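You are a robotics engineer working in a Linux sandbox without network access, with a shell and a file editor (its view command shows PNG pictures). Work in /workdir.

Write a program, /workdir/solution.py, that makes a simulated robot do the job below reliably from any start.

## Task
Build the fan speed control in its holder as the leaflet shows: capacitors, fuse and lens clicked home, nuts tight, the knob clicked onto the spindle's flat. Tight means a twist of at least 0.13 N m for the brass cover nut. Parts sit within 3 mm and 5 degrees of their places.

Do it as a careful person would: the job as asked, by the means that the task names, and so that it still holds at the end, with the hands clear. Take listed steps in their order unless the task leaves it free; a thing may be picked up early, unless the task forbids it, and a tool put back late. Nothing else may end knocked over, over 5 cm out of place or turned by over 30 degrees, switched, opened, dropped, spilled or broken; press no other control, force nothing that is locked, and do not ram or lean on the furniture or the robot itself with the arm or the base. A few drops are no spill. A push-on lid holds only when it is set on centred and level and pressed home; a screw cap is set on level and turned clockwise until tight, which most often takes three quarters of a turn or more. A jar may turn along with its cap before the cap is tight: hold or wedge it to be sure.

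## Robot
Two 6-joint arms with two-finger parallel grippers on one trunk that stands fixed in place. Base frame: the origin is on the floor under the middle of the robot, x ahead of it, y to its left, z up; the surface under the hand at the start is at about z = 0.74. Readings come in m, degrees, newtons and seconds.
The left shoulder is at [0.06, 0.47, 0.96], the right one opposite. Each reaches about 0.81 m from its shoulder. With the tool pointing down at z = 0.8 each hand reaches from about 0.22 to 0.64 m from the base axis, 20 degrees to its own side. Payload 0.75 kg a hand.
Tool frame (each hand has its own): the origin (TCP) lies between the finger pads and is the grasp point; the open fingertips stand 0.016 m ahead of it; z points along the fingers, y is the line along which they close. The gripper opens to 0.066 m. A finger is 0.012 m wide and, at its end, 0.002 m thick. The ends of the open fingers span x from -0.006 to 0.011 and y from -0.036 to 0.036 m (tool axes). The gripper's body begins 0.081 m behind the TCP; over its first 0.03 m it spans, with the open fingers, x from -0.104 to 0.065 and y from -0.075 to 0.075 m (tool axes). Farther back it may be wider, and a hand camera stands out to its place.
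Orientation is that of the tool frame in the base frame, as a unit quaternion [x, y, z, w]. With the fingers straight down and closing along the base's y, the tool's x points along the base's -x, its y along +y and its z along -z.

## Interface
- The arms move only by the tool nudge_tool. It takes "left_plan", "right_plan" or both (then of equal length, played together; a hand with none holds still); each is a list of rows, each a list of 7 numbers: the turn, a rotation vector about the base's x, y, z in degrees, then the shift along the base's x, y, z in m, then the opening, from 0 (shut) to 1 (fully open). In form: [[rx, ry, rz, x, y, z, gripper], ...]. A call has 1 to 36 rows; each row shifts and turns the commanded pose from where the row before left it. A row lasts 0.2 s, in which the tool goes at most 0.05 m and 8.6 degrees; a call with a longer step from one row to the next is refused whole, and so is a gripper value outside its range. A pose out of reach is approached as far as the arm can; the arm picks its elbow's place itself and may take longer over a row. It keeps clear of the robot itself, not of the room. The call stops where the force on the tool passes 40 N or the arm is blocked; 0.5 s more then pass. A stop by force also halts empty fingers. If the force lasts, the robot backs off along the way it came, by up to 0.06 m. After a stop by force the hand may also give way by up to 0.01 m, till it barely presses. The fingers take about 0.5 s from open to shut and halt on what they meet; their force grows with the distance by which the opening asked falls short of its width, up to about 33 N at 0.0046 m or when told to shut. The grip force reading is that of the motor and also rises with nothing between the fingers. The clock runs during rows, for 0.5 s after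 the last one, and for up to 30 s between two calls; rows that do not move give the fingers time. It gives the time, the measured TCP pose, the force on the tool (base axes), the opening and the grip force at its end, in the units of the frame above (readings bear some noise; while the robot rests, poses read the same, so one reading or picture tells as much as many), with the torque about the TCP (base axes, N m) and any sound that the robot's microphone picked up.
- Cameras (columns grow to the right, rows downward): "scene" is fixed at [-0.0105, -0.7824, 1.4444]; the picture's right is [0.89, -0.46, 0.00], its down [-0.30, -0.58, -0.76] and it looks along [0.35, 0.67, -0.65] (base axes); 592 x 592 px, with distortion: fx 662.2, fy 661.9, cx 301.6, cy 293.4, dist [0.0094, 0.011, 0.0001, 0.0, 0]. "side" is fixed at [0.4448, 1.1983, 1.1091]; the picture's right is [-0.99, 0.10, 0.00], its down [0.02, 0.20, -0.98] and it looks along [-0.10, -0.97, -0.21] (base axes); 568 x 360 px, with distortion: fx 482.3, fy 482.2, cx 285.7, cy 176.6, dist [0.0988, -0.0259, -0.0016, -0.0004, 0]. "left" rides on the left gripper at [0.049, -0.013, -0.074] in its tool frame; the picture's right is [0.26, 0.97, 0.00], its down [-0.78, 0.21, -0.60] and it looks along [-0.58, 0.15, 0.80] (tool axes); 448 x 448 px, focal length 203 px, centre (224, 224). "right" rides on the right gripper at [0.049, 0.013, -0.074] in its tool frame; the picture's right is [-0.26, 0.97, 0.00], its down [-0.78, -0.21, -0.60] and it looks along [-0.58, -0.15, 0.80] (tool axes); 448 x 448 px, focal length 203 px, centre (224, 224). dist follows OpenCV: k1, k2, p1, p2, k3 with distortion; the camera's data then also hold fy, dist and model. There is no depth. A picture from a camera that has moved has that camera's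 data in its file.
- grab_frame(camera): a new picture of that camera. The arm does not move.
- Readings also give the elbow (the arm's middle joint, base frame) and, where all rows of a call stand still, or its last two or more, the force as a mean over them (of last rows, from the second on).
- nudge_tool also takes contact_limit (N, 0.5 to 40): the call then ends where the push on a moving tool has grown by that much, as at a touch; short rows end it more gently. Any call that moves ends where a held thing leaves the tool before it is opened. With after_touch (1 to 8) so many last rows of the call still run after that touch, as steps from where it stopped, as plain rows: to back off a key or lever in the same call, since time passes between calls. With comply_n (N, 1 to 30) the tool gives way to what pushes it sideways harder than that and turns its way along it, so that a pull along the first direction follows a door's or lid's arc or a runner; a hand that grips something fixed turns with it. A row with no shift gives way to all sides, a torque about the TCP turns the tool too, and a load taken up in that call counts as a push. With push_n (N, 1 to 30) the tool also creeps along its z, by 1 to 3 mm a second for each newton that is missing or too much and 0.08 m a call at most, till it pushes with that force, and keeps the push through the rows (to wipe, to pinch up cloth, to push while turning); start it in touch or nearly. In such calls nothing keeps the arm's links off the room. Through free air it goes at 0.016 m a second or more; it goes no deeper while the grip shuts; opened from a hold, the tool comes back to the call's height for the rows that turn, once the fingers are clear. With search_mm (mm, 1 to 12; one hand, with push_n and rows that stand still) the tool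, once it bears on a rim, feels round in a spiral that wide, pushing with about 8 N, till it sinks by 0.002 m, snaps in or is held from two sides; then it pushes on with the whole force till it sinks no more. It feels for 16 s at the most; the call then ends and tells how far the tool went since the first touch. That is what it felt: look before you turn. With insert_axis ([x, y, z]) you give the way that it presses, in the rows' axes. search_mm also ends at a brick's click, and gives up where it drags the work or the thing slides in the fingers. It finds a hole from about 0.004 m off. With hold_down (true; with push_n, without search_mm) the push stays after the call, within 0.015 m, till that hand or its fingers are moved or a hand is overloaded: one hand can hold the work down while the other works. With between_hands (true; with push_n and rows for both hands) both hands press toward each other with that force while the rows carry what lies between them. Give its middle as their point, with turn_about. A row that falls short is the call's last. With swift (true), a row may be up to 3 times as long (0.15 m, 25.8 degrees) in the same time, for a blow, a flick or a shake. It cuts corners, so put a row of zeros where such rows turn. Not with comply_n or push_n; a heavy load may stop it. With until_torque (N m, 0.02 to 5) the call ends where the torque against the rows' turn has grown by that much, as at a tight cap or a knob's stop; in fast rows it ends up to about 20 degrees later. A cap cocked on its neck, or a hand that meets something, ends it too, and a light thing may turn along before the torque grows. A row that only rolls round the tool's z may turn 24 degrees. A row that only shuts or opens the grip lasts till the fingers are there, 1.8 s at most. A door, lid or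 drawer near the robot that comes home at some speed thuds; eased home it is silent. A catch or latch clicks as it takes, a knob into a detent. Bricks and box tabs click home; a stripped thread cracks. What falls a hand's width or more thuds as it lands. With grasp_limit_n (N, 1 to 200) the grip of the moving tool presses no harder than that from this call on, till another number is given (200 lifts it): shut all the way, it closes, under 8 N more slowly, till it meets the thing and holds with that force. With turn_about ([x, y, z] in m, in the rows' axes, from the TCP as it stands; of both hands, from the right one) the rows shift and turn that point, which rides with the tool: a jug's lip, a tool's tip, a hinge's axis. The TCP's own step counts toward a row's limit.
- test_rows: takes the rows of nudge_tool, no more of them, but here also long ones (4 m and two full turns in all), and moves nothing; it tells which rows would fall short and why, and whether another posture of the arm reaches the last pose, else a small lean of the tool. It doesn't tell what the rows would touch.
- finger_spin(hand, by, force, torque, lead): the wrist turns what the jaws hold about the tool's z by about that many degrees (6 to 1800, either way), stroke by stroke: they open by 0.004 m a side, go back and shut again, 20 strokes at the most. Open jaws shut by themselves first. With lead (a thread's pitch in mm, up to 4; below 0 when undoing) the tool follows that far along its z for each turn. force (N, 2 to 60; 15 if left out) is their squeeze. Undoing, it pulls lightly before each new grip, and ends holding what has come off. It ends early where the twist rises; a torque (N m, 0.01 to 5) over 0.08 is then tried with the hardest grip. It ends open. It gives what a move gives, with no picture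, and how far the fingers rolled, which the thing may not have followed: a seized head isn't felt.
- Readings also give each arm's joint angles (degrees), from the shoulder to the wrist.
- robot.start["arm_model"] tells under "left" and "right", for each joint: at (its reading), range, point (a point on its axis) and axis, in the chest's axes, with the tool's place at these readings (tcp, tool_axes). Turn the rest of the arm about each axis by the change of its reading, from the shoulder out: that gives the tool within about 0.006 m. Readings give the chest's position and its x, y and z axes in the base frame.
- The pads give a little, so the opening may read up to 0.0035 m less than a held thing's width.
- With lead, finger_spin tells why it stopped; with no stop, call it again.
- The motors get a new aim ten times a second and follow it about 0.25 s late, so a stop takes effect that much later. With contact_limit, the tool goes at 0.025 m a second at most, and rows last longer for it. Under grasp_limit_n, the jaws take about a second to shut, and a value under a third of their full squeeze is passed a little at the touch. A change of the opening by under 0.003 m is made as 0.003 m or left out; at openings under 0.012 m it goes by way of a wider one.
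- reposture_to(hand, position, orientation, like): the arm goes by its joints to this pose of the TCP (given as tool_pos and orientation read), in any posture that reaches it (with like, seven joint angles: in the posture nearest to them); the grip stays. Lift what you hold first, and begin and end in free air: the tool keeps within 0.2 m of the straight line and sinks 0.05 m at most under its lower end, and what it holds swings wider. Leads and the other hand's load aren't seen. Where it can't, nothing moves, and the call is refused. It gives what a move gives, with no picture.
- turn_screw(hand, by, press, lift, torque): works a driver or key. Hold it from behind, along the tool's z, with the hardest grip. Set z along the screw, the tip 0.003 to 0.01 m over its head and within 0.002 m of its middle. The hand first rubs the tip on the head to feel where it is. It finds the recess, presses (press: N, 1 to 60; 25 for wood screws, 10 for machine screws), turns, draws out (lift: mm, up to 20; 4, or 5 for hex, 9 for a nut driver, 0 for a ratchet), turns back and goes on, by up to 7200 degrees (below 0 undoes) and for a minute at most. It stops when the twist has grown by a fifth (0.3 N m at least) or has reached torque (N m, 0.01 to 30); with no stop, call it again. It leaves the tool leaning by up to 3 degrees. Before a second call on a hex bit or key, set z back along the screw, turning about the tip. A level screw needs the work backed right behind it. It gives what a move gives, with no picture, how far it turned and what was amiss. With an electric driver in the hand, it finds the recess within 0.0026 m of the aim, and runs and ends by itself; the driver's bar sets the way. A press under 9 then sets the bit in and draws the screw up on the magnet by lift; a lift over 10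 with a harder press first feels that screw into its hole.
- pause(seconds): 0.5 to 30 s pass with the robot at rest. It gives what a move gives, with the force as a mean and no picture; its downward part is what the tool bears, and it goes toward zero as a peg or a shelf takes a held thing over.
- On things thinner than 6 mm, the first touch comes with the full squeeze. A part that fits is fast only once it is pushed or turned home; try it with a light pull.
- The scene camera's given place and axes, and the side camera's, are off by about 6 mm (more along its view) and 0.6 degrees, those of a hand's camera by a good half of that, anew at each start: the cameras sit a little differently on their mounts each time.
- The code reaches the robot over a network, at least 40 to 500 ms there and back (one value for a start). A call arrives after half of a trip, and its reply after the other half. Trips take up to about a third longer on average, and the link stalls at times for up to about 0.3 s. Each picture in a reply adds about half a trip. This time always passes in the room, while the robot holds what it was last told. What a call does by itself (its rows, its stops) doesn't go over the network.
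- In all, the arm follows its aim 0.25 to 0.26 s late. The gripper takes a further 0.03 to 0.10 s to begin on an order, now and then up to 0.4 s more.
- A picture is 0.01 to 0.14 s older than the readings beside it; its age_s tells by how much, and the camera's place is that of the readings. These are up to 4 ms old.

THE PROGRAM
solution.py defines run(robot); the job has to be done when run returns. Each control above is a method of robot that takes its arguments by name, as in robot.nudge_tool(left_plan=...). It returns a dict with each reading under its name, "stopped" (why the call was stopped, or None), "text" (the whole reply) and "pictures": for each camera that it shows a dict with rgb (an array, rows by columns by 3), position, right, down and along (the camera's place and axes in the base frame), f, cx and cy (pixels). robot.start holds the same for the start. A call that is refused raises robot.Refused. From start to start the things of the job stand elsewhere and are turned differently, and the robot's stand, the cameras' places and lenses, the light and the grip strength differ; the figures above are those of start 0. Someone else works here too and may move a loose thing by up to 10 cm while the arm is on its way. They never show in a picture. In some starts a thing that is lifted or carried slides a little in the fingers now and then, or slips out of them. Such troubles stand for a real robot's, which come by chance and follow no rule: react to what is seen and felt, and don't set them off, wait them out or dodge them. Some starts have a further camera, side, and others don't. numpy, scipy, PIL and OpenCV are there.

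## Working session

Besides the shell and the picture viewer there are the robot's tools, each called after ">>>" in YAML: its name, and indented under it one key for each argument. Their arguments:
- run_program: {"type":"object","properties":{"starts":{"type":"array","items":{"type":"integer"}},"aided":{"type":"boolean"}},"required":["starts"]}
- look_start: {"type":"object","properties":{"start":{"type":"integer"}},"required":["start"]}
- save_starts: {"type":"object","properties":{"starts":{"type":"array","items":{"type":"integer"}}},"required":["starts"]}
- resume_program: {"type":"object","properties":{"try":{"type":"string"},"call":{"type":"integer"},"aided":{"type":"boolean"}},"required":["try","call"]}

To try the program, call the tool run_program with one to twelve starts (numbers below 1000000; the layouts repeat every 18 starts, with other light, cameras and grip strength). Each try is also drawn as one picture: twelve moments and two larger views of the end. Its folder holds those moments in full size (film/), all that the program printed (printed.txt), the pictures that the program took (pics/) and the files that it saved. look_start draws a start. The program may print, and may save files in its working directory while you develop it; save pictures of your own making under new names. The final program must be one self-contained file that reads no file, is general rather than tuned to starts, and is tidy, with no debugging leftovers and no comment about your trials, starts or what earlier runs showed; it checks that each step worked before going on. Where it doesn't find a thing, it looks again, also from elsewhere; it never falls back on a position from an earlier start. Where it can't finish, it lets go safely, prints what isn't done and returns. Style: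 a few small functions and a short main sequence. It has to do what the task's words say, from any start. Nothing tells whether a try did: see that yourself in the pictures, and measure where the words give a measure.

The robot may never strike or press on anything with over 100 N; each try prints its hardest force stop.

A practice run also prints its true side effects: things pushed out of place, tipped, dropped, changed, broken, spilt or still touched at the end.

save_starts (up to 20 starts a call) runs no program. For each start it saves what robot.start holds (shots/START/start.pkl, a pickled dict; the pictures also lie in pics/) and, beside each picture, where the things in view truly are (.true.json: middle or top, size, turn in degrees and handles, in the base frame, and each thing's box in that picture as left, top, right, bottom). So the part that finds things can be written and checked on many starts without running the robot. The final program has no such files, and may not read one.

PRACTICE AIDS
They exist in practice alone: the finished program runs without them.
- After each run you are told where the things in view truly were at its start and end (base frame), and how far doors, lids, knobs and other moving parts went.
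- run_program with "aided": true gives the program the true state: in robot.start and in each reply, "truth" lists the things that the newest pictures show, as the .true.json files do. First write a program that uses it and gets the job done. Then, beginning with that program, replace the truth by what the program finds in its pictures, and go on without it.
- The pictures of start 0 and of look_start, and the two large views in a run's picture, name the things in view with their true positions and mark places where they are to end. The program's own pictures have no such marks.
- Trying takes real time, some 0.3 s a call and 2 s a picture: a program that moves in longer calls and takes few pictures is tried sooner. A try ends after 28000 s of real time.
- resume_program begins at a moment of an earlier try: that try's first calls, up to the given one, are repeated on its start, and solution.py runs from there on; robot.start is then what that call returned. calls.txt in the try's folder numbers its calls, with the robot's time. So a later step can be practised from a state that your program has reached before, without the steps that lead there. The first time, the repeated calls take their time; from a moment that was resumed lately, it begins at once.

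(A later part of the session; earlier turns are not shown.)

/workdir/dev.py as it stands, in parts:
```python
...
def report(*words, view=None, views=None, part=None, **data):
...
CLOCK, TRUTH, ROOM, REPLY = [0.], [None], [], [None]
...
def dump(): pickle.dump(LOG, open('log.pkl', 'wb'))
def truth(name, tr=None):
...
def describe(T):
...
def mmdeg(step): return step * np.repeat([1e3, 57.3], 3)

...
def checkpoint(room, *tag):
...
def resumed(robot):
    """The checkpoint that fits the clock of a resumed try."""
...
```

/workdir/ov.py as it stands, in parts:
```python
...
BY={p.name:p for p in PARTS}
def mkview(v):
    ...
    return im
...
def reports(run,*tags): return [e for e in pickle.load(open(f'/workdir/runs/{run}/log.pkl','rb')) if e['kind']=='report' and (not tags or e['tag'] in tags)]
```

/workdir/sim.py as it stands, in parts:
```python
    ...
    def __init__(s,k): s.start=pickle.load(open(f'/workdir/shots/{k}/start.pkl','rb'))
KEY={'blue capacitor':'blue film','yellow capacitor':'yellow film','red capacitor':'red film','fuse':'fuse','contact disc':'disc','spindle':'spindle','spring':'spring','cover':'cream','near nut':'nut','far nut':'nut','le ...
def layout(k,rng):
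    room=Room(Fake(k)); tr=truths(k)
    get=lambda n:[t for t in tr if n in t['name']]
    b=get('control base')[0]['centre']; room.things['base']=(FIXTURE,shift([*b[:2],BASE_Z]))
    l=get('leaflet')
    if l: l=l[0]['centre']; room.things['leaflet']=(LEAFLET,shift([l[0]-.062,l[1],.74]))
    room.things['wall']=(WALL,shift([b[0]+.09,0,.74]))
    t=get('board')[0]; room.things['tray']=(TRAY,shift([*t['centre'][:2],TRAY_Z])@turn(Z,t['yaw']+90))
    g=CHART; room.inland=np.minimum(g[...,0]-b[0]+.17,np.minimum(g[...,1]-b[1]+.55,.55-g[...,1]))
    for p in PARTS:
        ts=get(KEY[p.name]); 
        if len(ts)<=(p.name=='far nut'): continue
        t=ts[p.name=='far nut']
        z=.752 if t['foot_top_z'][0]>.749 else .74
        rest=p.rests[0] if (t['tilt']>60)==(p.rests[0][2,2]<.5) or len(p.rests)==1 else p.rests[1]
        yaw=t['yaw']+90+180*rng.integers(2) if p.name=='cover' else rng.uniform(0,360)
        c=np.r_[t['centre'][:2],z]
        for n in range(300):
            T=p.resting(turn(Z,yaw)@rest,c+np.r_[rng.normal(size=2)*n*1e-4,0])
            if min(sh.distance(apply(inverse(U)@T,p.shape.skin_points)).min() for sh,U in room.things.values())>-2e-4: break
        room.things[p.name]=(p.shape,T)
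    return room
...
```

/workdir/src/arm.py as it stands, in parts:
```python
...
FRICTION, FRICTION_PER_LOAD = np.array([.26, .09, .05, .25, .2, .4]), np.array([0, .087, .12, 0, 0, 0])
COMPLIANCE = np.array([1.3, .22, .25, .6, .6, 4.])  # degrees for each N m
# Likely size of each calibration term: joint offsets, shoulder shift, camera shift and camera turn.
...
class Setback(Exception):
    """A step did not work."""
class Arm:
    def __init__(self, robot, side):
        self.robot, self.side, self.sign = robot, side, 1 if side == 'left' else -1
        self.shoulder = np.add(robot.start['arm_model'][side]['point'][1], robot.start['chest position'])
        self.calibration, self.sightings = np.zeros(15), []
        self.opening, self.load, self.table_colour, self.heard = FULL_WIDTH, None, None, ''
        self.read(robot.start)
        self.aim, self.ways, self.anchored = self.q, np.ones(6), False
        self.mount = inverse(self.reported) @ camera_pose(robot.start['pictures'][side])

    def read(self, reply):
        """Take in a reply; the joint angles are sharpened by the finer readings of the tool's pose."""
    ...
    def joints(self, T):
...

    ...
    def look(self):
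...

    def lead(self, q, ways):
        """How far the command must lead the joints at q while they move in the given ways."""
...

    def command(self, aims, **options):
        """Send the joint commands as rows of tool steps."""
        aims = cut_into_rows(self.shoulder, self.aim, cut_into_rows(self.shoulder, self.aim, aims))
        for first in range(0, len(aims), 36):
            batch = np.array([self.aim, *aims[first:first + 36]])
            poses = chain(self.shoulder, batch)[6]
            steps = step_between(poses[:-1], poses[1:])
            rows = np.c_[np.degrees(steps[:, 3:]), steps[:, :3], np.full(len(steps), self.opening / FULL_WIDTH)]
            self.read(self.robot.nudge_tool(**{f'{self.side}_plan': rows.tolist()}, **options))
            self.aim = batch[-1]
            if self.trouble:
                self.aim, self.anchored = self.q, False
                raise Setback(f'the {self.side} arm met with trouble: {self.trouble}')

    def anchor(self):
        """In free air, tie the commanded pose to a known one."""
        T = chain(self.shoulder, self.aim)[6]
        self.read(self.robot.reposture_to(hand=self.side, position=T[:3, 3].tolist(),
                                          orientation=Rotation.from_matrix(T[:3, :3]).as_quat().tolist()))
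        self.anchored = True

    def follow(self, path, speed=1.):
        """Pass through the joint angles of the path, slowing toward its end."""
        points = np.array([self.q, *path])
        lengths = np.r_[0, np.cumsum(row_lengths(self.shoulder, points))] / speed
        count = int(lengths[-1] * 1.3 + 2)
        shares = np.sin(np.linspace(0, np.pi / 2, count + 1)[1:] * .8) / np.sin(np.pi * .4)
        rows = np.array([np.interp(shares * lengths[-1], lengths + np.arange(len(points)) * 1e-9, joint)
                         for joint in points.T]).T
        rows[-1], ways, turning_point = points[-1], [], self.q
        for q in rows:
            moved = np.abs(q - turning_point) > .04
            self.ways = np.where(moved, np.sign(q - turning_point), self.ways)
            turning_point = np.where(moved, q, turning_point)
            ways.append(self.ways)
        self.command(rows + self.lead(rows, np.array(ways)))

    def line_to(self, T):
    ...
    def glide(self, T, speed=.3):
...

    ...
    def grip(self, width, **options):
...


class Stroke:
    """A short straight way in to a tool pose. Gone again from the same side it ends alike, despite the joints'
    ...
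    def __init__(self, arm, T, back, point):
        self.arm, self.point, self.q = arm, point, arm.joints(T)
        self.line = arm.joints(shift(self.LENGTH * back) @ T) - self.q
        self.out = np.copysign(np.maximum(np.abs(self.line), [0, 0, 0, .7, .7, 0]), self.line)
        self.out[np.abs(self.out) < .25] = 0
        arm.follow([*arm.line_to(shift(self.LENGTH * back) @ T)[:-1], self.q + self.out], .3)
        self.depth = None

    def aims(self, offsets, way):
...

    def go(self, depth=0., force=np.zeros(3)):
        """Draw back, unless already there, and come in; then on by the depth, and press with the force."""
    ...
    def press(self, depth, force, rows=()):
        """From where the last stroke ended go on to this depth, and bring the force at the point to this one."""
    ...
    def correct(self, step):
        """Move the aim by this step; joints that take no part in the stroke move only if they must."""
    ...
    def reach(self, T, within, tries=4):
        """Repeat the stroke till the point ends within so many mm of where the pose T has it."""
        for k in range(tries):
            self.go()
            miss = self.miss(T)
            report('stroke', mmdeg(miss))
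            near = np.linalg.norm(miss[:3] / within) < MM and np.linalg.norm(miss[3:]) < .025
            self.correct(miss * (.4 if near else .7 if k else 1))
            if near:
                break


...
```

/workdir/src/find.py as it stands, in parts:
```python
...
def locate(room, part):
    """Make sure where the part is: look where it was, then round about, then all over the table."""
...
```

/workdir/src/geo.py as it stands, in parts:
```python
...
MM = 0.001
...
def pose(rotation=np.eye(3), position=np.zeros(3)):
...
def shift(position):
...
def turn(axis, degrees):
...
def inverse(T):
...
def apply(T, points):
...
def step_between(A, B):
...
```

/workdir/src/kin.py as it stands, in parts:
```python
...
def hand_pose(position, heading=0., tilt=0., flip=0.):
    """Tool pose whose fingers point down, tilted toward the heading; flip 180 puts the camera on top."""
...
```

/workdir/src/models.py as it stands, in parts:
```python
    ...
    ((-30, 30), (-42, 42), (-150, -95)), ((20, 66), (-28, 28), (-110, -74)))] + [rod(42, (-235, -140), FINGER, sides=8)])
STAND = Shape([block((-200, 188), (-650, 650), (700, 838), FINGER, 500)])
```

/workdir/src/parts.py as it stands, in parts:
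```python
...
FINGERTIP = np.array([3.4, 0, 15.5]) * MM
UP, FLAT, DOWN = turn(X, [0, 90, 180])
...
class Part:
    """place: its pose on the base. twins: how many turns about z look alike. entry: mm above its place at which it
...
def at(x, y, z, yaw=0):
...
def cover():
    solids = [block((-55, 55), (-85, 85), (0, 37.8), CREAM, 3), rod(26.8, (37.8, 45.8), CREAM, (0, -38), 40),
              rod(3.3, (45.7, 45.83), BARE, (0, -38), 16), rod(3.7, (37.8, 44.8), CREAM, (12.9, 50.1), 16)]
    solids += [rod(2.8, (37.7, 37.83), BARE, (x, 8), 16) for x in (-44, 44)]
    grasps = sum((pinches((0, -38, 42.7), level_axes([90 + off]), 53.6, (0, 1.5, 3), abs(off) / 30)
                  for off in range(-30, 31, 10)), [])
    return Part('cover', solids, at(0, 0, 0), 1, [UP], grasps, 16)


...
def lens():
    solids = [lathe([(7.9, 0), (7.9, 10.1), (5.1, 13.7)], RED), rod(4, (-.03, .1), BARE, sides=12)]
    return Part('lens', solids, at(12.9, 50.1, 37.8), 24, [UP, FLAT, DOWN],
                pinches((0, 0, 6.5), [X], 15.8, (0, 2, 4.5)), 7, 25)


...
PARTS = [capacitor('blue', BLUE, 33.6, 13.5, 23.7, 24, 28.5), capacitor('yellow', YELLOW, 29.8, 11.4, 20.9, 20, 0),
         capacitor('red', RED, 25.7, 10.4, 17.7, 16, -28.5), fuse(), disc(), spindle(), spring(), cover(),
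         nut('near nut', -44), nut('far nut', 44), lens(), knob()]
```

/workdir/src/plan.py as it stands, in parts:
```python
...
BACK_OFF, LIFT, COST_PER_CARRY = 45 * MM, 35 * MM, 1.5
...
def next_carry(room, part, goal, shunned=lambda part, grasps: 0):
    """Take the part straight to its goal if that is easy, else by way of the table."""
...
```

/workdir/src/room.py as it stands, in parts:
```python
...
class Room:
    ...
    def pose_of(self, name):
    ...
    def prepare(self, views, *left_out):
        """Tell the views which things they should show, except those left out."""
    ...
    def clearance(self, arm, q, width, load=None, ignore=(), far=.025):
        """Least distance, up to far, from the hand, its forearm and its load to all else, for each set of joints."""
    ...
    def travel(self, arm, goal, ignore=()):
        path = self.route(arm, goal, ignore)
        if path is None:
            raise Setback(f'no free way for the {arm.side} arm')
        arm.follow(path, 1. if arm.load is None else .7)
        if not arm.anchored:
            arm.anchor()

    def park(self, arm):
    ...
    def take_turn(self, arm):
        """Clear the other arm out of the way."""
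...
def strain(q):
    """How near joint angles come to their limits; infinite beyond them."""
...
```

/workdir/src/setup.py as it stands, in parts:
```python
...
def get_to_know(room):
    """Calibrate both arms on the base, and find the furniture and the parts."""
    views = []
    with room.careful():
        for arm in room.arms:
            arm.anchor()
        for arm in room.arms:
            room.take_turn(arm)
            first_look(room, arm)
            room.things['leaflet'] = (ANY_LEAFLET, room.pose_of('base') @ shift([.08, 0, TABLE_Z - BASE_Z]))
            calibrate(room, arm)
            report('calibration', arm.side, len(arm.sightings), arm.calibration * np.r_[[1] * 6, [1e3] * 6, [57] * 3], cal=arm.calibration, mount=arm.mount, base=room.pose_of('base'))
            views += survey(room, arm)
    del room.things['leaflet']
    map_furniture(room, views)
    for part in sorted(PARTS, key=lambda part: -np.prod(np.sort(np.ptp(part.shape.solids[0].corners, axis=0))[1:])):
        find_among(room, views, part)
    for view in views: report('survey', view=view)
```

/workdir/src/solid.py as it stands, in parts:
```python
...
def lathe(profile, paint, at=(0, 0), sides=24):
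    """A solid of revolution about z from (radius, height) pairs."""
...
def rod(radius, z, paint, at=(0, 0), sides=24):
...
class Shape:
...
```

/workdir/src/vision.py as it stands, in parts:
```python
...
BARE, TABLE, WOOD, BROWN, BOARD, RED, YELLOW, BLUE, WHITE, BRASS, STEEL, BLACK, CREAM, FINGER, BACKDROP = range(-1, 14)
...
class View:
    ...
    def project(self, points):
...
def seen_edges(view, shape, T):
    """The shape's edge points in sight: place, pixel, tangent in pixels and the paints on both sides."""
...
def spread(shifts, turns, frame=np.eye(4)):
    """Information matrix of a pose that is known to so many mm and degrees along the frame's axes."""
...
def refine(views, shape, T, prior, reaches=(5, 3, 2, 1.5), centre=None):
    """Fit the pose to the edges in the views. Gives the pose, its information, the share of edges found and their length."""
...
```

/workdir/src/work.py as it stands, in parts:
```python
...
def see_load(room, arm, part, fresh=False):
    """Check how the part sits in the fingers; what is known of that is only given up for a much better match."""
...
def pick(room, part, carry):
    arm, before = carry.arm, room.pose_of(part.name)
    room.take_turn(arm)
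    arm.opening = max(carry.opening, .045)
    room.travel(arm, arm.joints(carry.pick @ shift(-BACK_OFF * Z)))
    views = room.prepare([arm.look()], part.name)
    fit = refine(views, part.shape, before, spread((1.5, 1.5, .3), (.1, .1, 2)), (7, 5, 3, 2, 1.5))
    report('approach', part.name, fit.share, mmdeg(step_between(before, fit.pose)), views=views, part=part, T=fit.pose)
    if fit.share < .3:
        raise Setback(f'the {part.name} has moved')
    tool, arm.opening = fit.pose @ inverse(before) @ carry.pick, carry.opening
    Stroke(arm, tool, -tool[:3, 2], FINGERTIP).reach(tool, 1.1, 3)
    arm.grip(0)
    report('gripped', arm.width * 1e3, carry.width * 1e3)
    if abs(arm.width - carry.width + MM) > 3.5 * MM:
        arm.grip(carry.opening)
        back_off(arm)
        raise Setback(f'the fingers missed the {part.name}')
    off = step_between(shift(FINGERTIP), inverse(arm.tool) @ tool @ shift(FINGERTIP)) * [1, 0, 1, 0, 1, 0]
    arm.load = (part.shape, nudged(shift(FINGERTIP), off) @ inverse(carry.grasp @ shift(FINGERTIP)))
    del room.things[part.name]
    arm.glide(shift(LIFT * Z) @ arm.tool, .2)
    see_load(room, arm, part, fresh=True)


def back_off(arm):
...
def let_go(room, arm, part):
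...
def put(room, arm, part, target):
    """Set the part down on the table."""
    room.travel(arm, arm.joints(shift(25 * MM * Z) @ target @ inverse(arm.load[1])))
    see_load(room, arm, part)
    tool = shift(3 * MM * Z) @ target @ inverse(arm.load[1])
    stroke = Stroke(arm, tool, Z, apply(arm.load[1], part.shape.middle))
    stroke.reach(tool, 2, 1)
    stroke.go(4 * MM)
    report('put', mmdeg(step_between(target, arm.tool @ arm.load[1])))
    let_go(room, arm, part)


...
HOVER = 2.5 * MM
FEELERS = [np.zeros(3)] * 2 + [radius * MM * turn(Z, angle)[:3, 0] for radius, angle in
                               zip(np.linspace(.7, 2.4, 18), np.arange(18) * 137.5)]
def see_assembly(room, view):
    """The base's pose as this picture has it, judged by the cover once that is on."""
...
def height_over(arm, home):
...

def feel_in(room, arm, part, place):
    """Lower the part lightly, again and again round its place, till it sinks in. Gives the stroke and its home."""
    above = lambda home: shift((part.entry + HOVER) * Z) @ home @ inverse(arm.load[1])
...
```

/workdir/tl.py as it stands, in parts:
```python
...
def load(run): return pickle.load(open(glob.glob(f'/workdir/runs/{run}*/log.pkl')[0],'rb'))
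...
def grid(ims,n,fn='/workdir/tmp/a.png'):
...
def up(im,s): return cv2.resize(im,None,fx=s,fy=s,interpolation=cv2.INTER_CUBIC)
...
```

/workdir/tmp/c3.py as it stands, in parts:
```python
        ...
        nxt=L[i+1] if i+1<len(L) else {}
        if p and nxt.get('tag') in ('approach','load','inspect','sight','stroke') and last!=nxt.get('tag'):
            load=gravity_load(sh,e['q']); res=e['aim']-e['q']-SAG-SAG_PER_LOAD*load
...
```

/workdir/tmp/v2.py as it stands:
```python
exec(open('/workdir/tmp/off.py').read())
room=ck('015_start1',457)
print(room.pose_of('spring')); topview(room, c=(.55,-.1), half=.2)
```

View /workdir/tmp/a.png

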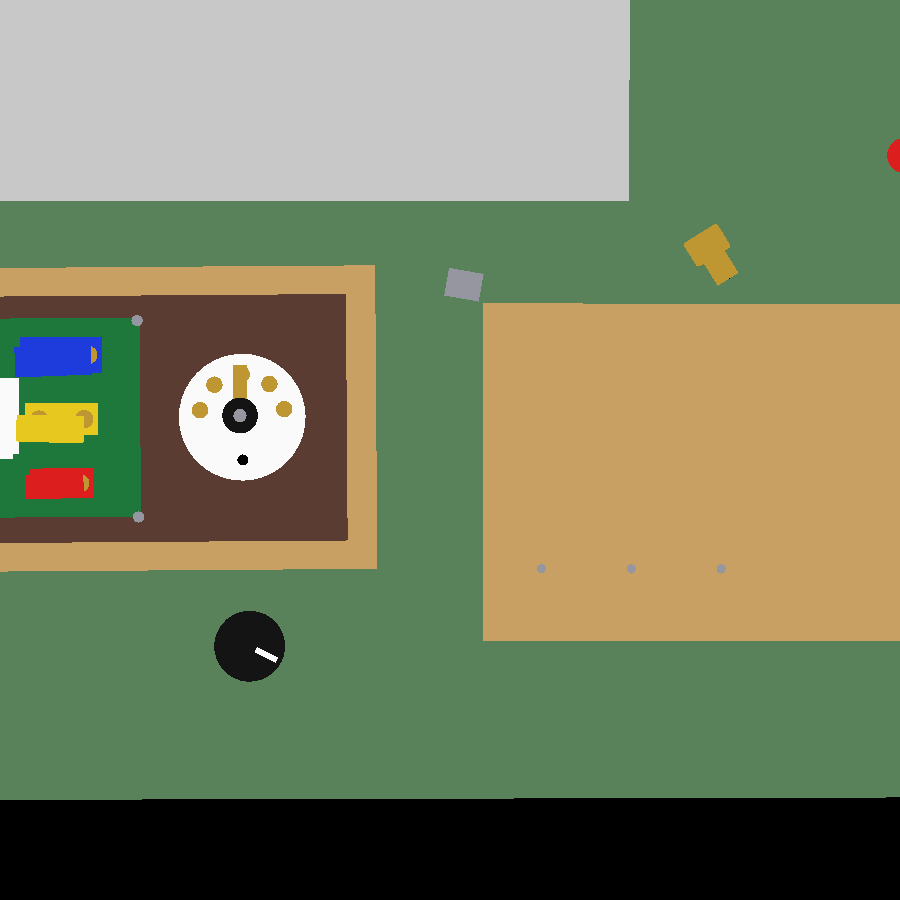

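```bash
cd /workdir && cat > tmp/v1.py <<'E'
from ov import *
ims=[]; V=[]
for r in ('015_start1','015_start4'):
  for e in reports(r,'inspect')[-1:]+reports(r,'approach')[-1:]:
    for v in e['views']:
        view=mkview(v); T=refine([view],BY['cover'].shape,e['T'],spread(2,.5)).pose
        view.camera=inverse(T)@view.camera; view.hiders=[]; V.append(view)
P=Shape([rod(3.6,(0,9),CREAM,(0,0),16)])
for view in V:
    c=view.project(np.array([14,52,42])*MM); x0,y0=np.int32(c-20)
    im=np.float32(view.rgb[y0:y0+40,x0:x0+40]); im=up(np.uint8(np.clip((im-im.mean((0,1)))*3+128,0,255)),9).copy()
    for p in seen_edges(view,P,at(14,52,37.8))[1]: cv2.circle(im,tuple(np.int32(((p-[x0,y0]+.5)*9-.5)*16)),20,(0,255,255),-1,cv2.LINE_AA,4)
    ims.append(im)
grid(ims,4)
E
./py tmp/v1.py
```

```text
(no output)
```

View /workdir/tmp/a.png

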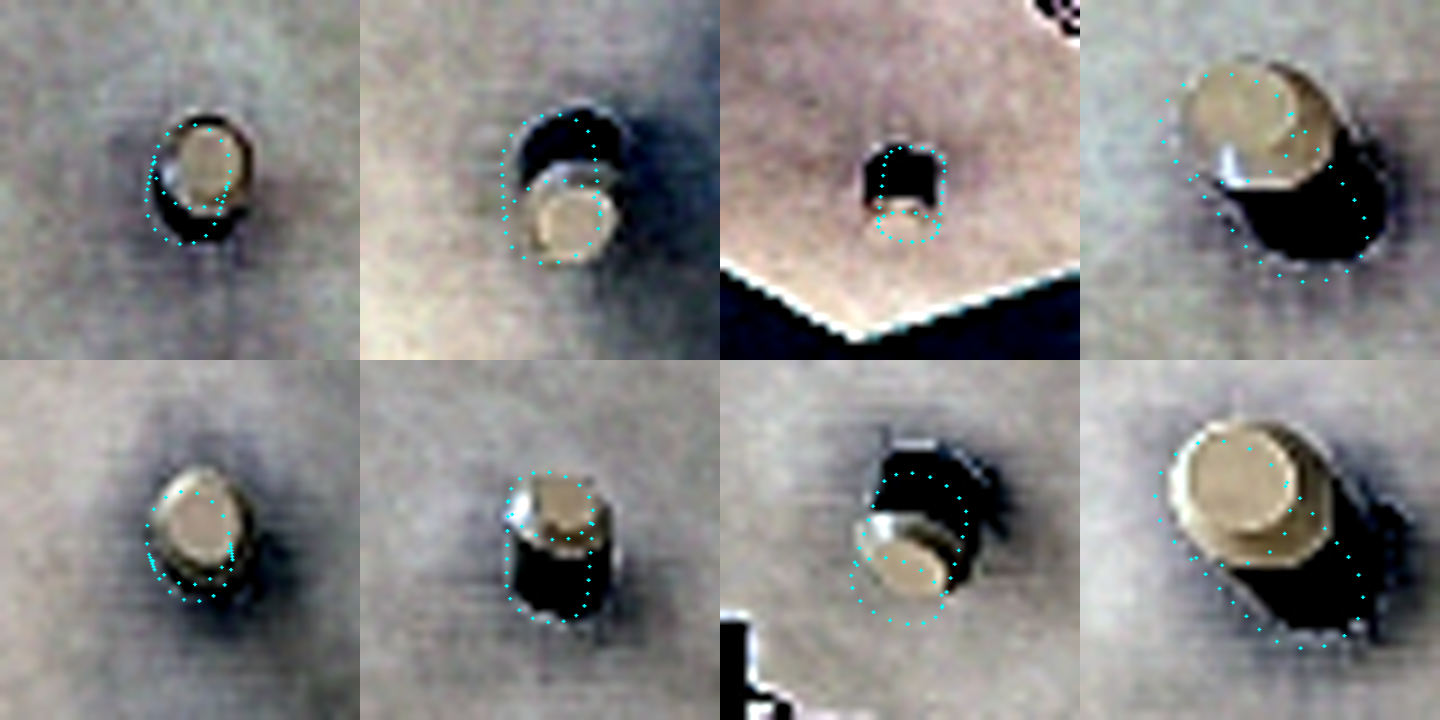

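```bash
cd /workdir && cat > tmp/v1.py <<'E'
from ov import *
ims=[]; V=[]
for r in ('015_start1','015_start4'):
  for e in reports(r,'inspect')[-1:]+reports(r,'approach')[-1:]:
    for v in e['views']:
        view=mkview(v); T=refine([view],BY['cover'].shape,e['T'],spread(2,.5)).pose
        view.camera=inverse(T)@view.camera; view.hiders=[]; V.append(view)
best=[]
for r in (3.7,4,4.3):
  for h in (8,9,10):
    P=Shape([lathe([(r,0),(r,h-2),(r-1.3,h)],BARE,(0,0),16)])
    f=refine(V,P,at(15,52,37.8),spread((2,2,.01),.01),(3,2,1.5,1.5)); print(r,h,f.share,f.pose[:3,3]*1e3); best.append((f.share,P,f.pose))
_,P,T=max(best,key=lambda b:b[0])
for view in V:
    c=view.project(np.array([14,52,42])*MM); x0,y0=np.int32(c-20)
    im=np.float32(view.rgb[y0:y0+40,x0:x0+40]); im=up(np.uint8(np.clip((im-im.mean((0,1)))*2+150,0,255)),7).copy()
    for p in seen_edges(view,P,T)[1]: cv2.circle(im,tuple(np.int32(((p-[x0,y0]+.5)*7-.5)*16)),20,(0,255,255),-1,cv2.LINE_AA,4)
    ims.append(im)
grid(ims,4)
E
./py tmp/v1.py
```

```text
3.7 8 0.20321478318979147 [15.713  51.4858 37.8   ]
3.7 9 0.20167056105826528 [15.6942 51.4594 37.8   ]
3.7 10 0.19161218531048152 [15.4951 51.4507 37.8   ]
4 8 0.2409363738497539 [15.9952 51.8469 37.7999]
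4 9 0.22764115071964006 [15.8413 51.6535 37.7999]
4 10 0.2132572016544542 [15.7898 51.6772 37.7999]
4.3 8 0.27128570515925965 [16.0835 51.9757 37.8001]
4.3 9 0.2511257270137575 [15.9805 51.8905 37.7999]
4.3 10 0.21437903499490943 [15.9364 51.8443 37.8   ]
```

View /workdir/tmp/a.png

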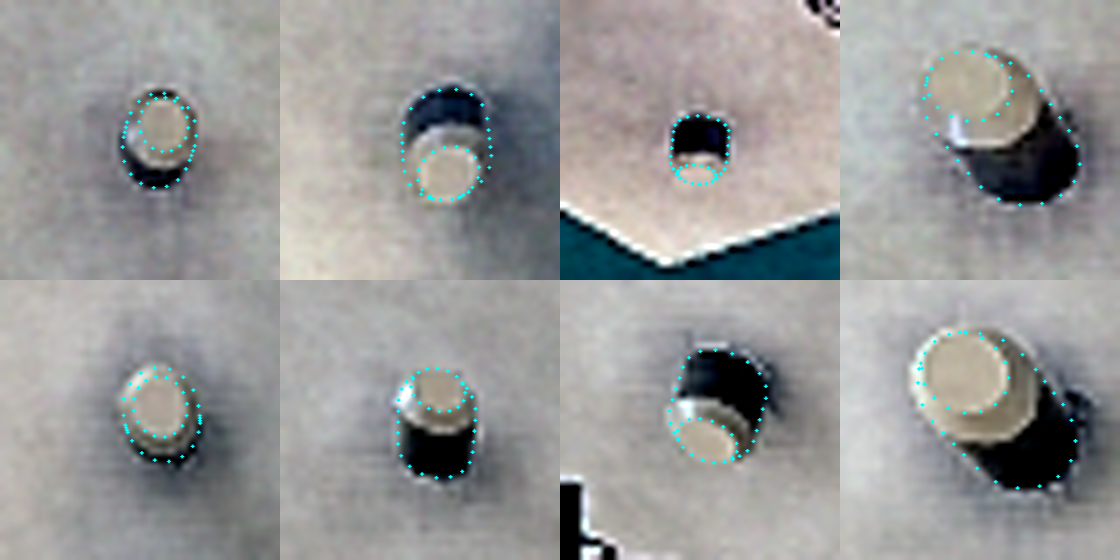

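```bash
cd /workdir && ./py - <<'E'
import re
def sub(f,a,b,n=1):
    s=open(f).read(); assert s.count(a)>=1,(f,a); open(f,'w').write(s.replace(a,b) if n==0 else s.replace(a,b,n))
sub('src/parts.py',"rod(3.7, (37.8, 44.8), CREAM, (12.9, 50.1), 16)]","\n              lathe([(4.1, 37.8), (4.1, 44.3), (2.8, 46.3)], CREAM, (16, 52), 16)]")
sub('src/parts.py',"BARE, (0, -38), 16), \n","BARE, (0, -38), 16),\n")
sub('src/parts.py',"at(12.9, 50.1, 37.8)","at(16, 52, 37.8)")
sub('src/parts.py',"(0, 2, 4.5)), 7, 25)","(0, 2, 4.5)), 8.5, 25)")
sub('src/parts.py',"abs(off) / 30)\n                  for off in range(-30, 31, 10)), [])\n    return Part('cover', solids, at(0, 0, 0), 1, [UP], grasps, 16)","abs(off) / 30)\n                  for off in range(-30, 31, 10)), [])\n    return Part('cover', solids, at(0, 0, 0), 1, [UP], grasps, 24)")
sub('src/models.py',"(700, 838), FINGER, 500)","(700, 838), BACKDROP, 500)")
s=open('src/arm.py').read()
a=s.index('    def anchor(self):'); b=s.index('    def follow(self')
s=s[:a]+s[b:]
s=s.replace("self.aim, self.ways, self.anchored = self.q, np.ones(6), False","self.aim, self.ways = self.q, np.ones(6)")
s=s.replace("self.aim, self.anchored = self.q, False","self.aim = self.q")
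s=s.replace('''        self.command(rows + self.lead(rows, np.array(ways)))
''','''        aims = rows + self.lead(rows, np.array(ways))
        self.command([*aims, aims[-1]])
        lag = rows[-1] - self.q
        self.aim = self.aim - lag + lag.clip(-USUAL_LAG, USUAL_LAG)
''').replace('''"""Pass through the joint angles of the path, slowing toward its end."""''','''"""Pass through the joint angles of the path, slowing toward its end. The robot's own idea of the commanded
        pose drifts under load, so an unusual lag at the end is put down to that."""''')
s=s.replace("COMPLIANCE = ","USUAL_LAG = np.array([.3, .25, .35, .6, .5, .9])\nCOMPLIANCE = ",1)
s=s.replace('''        self.arm, self.point, self.q = arm, point, arm.joints(T)
''','''        T = shift(3.5 * MM * back) @ T
        self.arm, self.point, self.q = arm, point, arm.joints(T)
''')
s=s.replace("self.correct(miss * (.4 if near else .7 if k else 1))","self.correct(miss * (.4 if near else .7 if k else .95))")
open('src/arm.py','w').write(s)
sub('src/room.py',"""        if not arm.anchored:
            arm.anchor()
""","")
sub('src/setup.py',"""        for arm in room.arms:
            arm.anchor()
""","")
sub('src/work.py',".reach(tool, 1.1, 3)",".reach(tool, 1.1)")
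s=open('src/work.py').read()
s=s[:s.index('def feel_in')]+'''def hover(room, arm, part, place):
    """Bring the part just over its place. Gives the stroke that does so, and the place as now seen."""
    above = lambda home: shift((part.entry + HOVER) * Z) @ home @ inverse(arm.load[1])
    room.travel(arm, arm.joints(shift(2 * Stroke.LENGTH * Z) @ above(room.pose_of('base') @ place)))
    home = see_assembly(room, see_load(room, arm, part)) @ place
    stroke = Stroke(arm, above(home), Z, arm.load[1][:3, 3])
    stroke.reach(above(home), (1, 1, 1.5), 2)
    home = see_assembly(room, see_load(room, arm, part)) @ place
    stroke.correct(stroke.miss(above(home)) * .6)
    stroke.reach(above(home), (.6, .6, 1.2))
    return stroke, home


# ---------------------------------------------------------------- turning the nuts

def sweep_for(room, part):
    """The arm, and its tool poses in a row, that turn the nut clockwise as far as may be in one go."""
    headings, best = np.arange(360, -360, -5), (0,)
    centre = apply(room.pose_of(part.name), 18 * MM * Z)
    for arm, tilt, flip in product(room.arms, (0, 15, 25, 35, 45, 55), (0, 180)):
        tools = hand_pose(centre, headings, tilt, flip) @ shift(4 * MM * Z - FINGERTIP)
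        q = arm.joints(tools)
        good = (strain(q) < .9) & np.r_[True, np.abs(np.diff(q, axis=0)).max(1) < 12]
        good[good] = room.clearance(arm, q[good], NUT_OPENING, ignore=[part.name], far=5 * MM) > 3 * MM if good.any() else False
        for run in np.split(np.arange(len(q)), np.flatnonzero(~good)):
            run = run[1:][max(0, len(run) - 31) // 2:][:30]
            best = max(best, (len(run) - tilt / 8, arm, tools[run]), key=lambda option: option[0])
    if len(best) == 1:
        raise Setback(f'no hand can turn the {part.name}')
    return best[1:]


NUT_OPENING = 28 * MM
'''
s=s.replace("    stroke.reach(tool, 2, 1)\n    stroke.go(4 * MM)","    stroke.reach(tool, 2, 2)\n    stroke.go(3.5 * MM)")
open('src/work.py','w').write(s)
E
cat > tmp/e14.py <<'E'
TN={'blue capacitor':'blue film','yellow capacitor':'yellow film','red capacitor':'red film','contact disc':'disc','cover':'cream','near nut':'nut','far nut':'nut'}
def tr(part, arm):
    v = arm.look()
    return [(t['centre'], t['yaw'], t['tilt']) for t in truth(TN.get(part.name, part.name))]
def ramp(arm, stroke, off, depth, forces):
    arm.heard = ''
    for F in forces:
        stroke.press(depth, -F * Z); report('press', F, off(), arm.force)
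        if 'snap' in arm.heard or 'click' in arm.heard: return True
def seat2(room, arm, part, place):
    plug = len(part.lines) == 2
    off = lambda: mmdeg(step_between(home, arm.tool @ arm.load[1]))
    ok = False
    for attempt, feeler in enumerate(FEELERS[1:4] if part.press else FEELERS[:1]):
        stroke, home = hover(room, arm, part, shift(feeler * 1.3) @ place)
        checkpoint(room, 'hover', part.name)
        if plug:
            depth = HOVER + 1.5 * MM
            stroke.go(depth, -2 * Z); report('peck', off(), arm.force)
        else:
            for feeler, following in zip(FEELERS, FEELERS[1:7 if part.press else 15]):
                stroke.go(HOVER + 2.5 * MM, -2.5 * Z)
                miss = stroke.miss(shift(feeler) @ home @ inverse(arm.load[1])) * [1, 1, 0, 0, 0, 0]
                report('peck', feeler[:2] * 1e3, off(), arm.force)
                if height_over(arm, home) < part.entry - 2 * MM: break
                stroke.correct(.5 * miss + np.r_[following - feeler, 0, 0, 0])
            depth = HOVER + 2.5 * MM
            while depth < HOVER + part.entry and height_over(arm, home) < part.entry + HOVER - depth + 1.5 * MM:
                depth = min(depth + (2.5 if part.entry < .015 else 6) * MM, HOVER + part.entry)
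                stroke.press(depth, -2.5 * Z); report('lowered', depth * 1e3, off(), arm.force)
        ok = ramp(arm, stroke, off, depth, (6, 11, 15, 19, 23, 27, 31) if part.press else (5, 9))
        report('truth', tr(part, arm))
        stroke.press(depth, 0 * Z); report('eased', off())
        if ok or not part.press: break
        see_load(room, arm, part)
        arm.glide(shift(20 * MM * Z) @ arm.tool, .2)
    else:
        stroke, home = hover(room, arm, part, place); stroke.go(HOVER + 1.5 * MM, -3 * Z); stroke.press(HOVER + 1.5 * MM, 0 * Z)
    see_load(room, arm, part)
    let_go(room, arm, part)
    room.fitted.add(part.name)
    v = arm.look()
    report('after', part.name, ok, [(t['centre'], t['yaw'], t['tilt']) for t in truth(TN.get(part.name, part.name)) + truth('control base')], view=v)
    f = refine(room.prepare([v], part.name), part.shape, room.pose_of(part.name), spread(2, 2), (6, 4, 3, 2, 1.5))
    report('seen', f.share, mmdeg(step_between(home, f.pose)), views=[v], part=part, T=f.pose)
    if f.share > .4: room.things[part.name] = (part.shape, f.pose)
def nut_truth(room, part, arm):
    v = arm.look(); c = room.pose_of(part.name)[:3, 3]
    t = min(truth('nut'), key=lambda t: np.linalg.norm(np.subtract(t['centre'], c)), default=None)
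    f = refine(room.prepare([v], part.name), part.shape, room.pose_of(part.name), spread((1, 1, 1), .1), (4, 3, 2, 1.5))
    report('nut', t and (t['centre'], t['yaw'], t['tilt']), f.share, (inverse(room.pose_of('base') @ part.place) @ f.pose)[:3, 3] * 1e3, views=[v], part=part, T=f.pose)
    if f.share > .35: room.things[part.name] = (part.shape, shift(f.pose[:3, 3]))
    return t and t['yaw']
def screw(room, part):
    room.things[part.name] = (part.shape, shift(room.pose_of(part.name)[:3, 3]))
    arm, tools = sweep_for(room, part); c0 = room.pose_of(part.name)[:3, 3].copy()
    report('sweep', arm.side, len(tools) * 5, describe(tools[0]), describe(tools[-1]))
    room.take_turn(arm); arm.opening = NUT_OPENING
    room.travel(arm, arm.joints(tools[0] @ shift(-BACK_OFF * Z)))
    yaw = nut_truth(room, part, arm)
    T = shift(room.pose_of(part.name)[:3, 3] - c0) @ tools[0]
    Stroke(arm, T, -T[:3, 2], FINGERTIP).reach(T, 1.1)
    forces = [12, 12, 18, 18, 25, 25, 200, 200, 200]
    for k in range(45):
        arm.grip(0, grasp_limit_n=forces[0])
        c = room.pose_of(part.name)[:3, 3]; start = arm.tool; M0 = arm.torque
        sweep = np.linspace(0, 1, len(tools))
        arm.follow(arm.joints(shift(c - np.outer(sweep, Z) * MM) @ turn(Z, -sweep * 5 * (len(tools) - 1)) @ shift(-c) @ start), .7)
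        report('turned', forces[0], REPLY[0][arm.side + '_grasp_force'], arm.width * 1e3, 'Mz', arm.torque, 'F', arm.force, 'lag', arm.aim - arm.q, mmdeg(step_between(shift(c - c0) @ tools[-1] @ shift(FINGERTIP), arm.tool @ shift(FINGERTIP))))
        arm.grip(NUT_OPENING)
        arm.follow(arm.joints(shift(c - c0) @ tools[::-1]), 1.)
        new = nut_truth(room, part, arm)
        moved = (yaw - new + 60) % 360 - 60 if None not in (yaw, new) else 99; yaw = new
        report('moved', moved, mmdeg(step_between(shift(c - c0) @ tools[0] @ shift(FINGERTIP), arm.tool @ shift(FINGERTIP))))
        if abs(moved) < .5 * 5 * len(tools): forces.pop(0)
        if not forces: break
    arm.grip(NUT_OPENING, grasp_limit_n=200)
    back_off(arm)
def start_number(robot):
    import glob
    for f in glob.glob('/workdir/shots/*/start.pkl'):
        if np.allclose(pickle.load(open(f, 'rb'))['left_tool_pos'], robot.start['left_tool_pos'], atol=2e-4): return int(f.split('/')[-2])
def run(robot):
    t0 = time.time()
    got = resumed(robot)
    room = got[0] if got else Room(robot)
    k = None if got else start_number(robot); print('start', k, __import__('os').getcwd())
    todo = {0: PARTS[7:11], 6: PARTS[4:], 2: PARTS[4:8] + PARTS[10:], 12: PARTS[4:8] + PARTS[10:]}.get(k, PARTS[:4])
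    try:
        if not got: get_to_know(room); print('real', time.time() - t0); checkpoint(room, 'known')
        for part in todo:
            if part.name in room.fitted: continue
            try:
                for n in range(4):
                    locate(room, part)
                    c = next_carry(room, part, room.pose_of('base') @ part.place)
                    report('carry', part.name, c.arm.side, c.width * 1e3, describe(c.pick), describe(c.target @ c.grasp), c.last)
                    pick(room, part, c)
                    if c.last:
                        seat2(room, c.arm, part, inverse(room.pose_of('base')) @ c.target); break
                    put(room, c.arm, part, c.target)
                if 'nut' in part.name: checkpoint(room, 'on', part.name); screw(room, part)
            except Setback as e:
                report('SETBACK', str(e))
                if any(a.load for a in room.arms): break
            checkpoint(room, 'done', part.name)
    except Exception: traceback.print_exc(file=__import__('sys').stdout)
    finally:
        dump(); print('real', time.time() - t0, 'cpu', time.process_time())
    print(' ' * 2500)
E
./mk dev.py tmp/e14.py; ls shots | tr '\n' ' '; cat > tmp/v2.py <<'E'
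exec(open('/workdir/tmp/off.py').read())
from sim import layout
import sim
for k in (0,6,2,12):
    room=sim.layout(k,np.random.default_rng(0)); B=room.pose_of('base')
    for p in sim.PARTS[:10]: room.things[p.name]=(p.shape,B@p.place)
    for p in sim.PARTS[8:10]:
        t=time.time(); arm,tools=sim.sweep_for(room,p); print(k,p.name,arm.side,len(tools)*5,describe(tools[0]),describe(tools[-1]),time.time()-t)
E
./py tmp/v2.py
```

```text
1726 solution.py
0 1 10 11 12 13 14 15 16 17 2 3 4 5 6 7 8 9 0 near nut right 150 h125 t0 low h-20 t0 low 0.5622949600219727
0 far nut right 150 h-170 t0 low h45 t0 low 0.42658424377441406
6 near nut right 150 h120 t0 low h-25 t0 low 0.507138729095459
6 far nut right 150 h115 t25 low h-30 t25 low 0.19666171073913574
2 near nut left 150 h30 t15 low h-115 t15 low 0.269808292388916
2 far nut left 105 h10 t35 low h-90 t35 low 0.1606905460357666
12 near nut right 140 h110 t25 low h-25 t25 low 0.22037100791931152
12 far nut right 70 h70 t35 low h5 t35 low 0.07964611053466797
```

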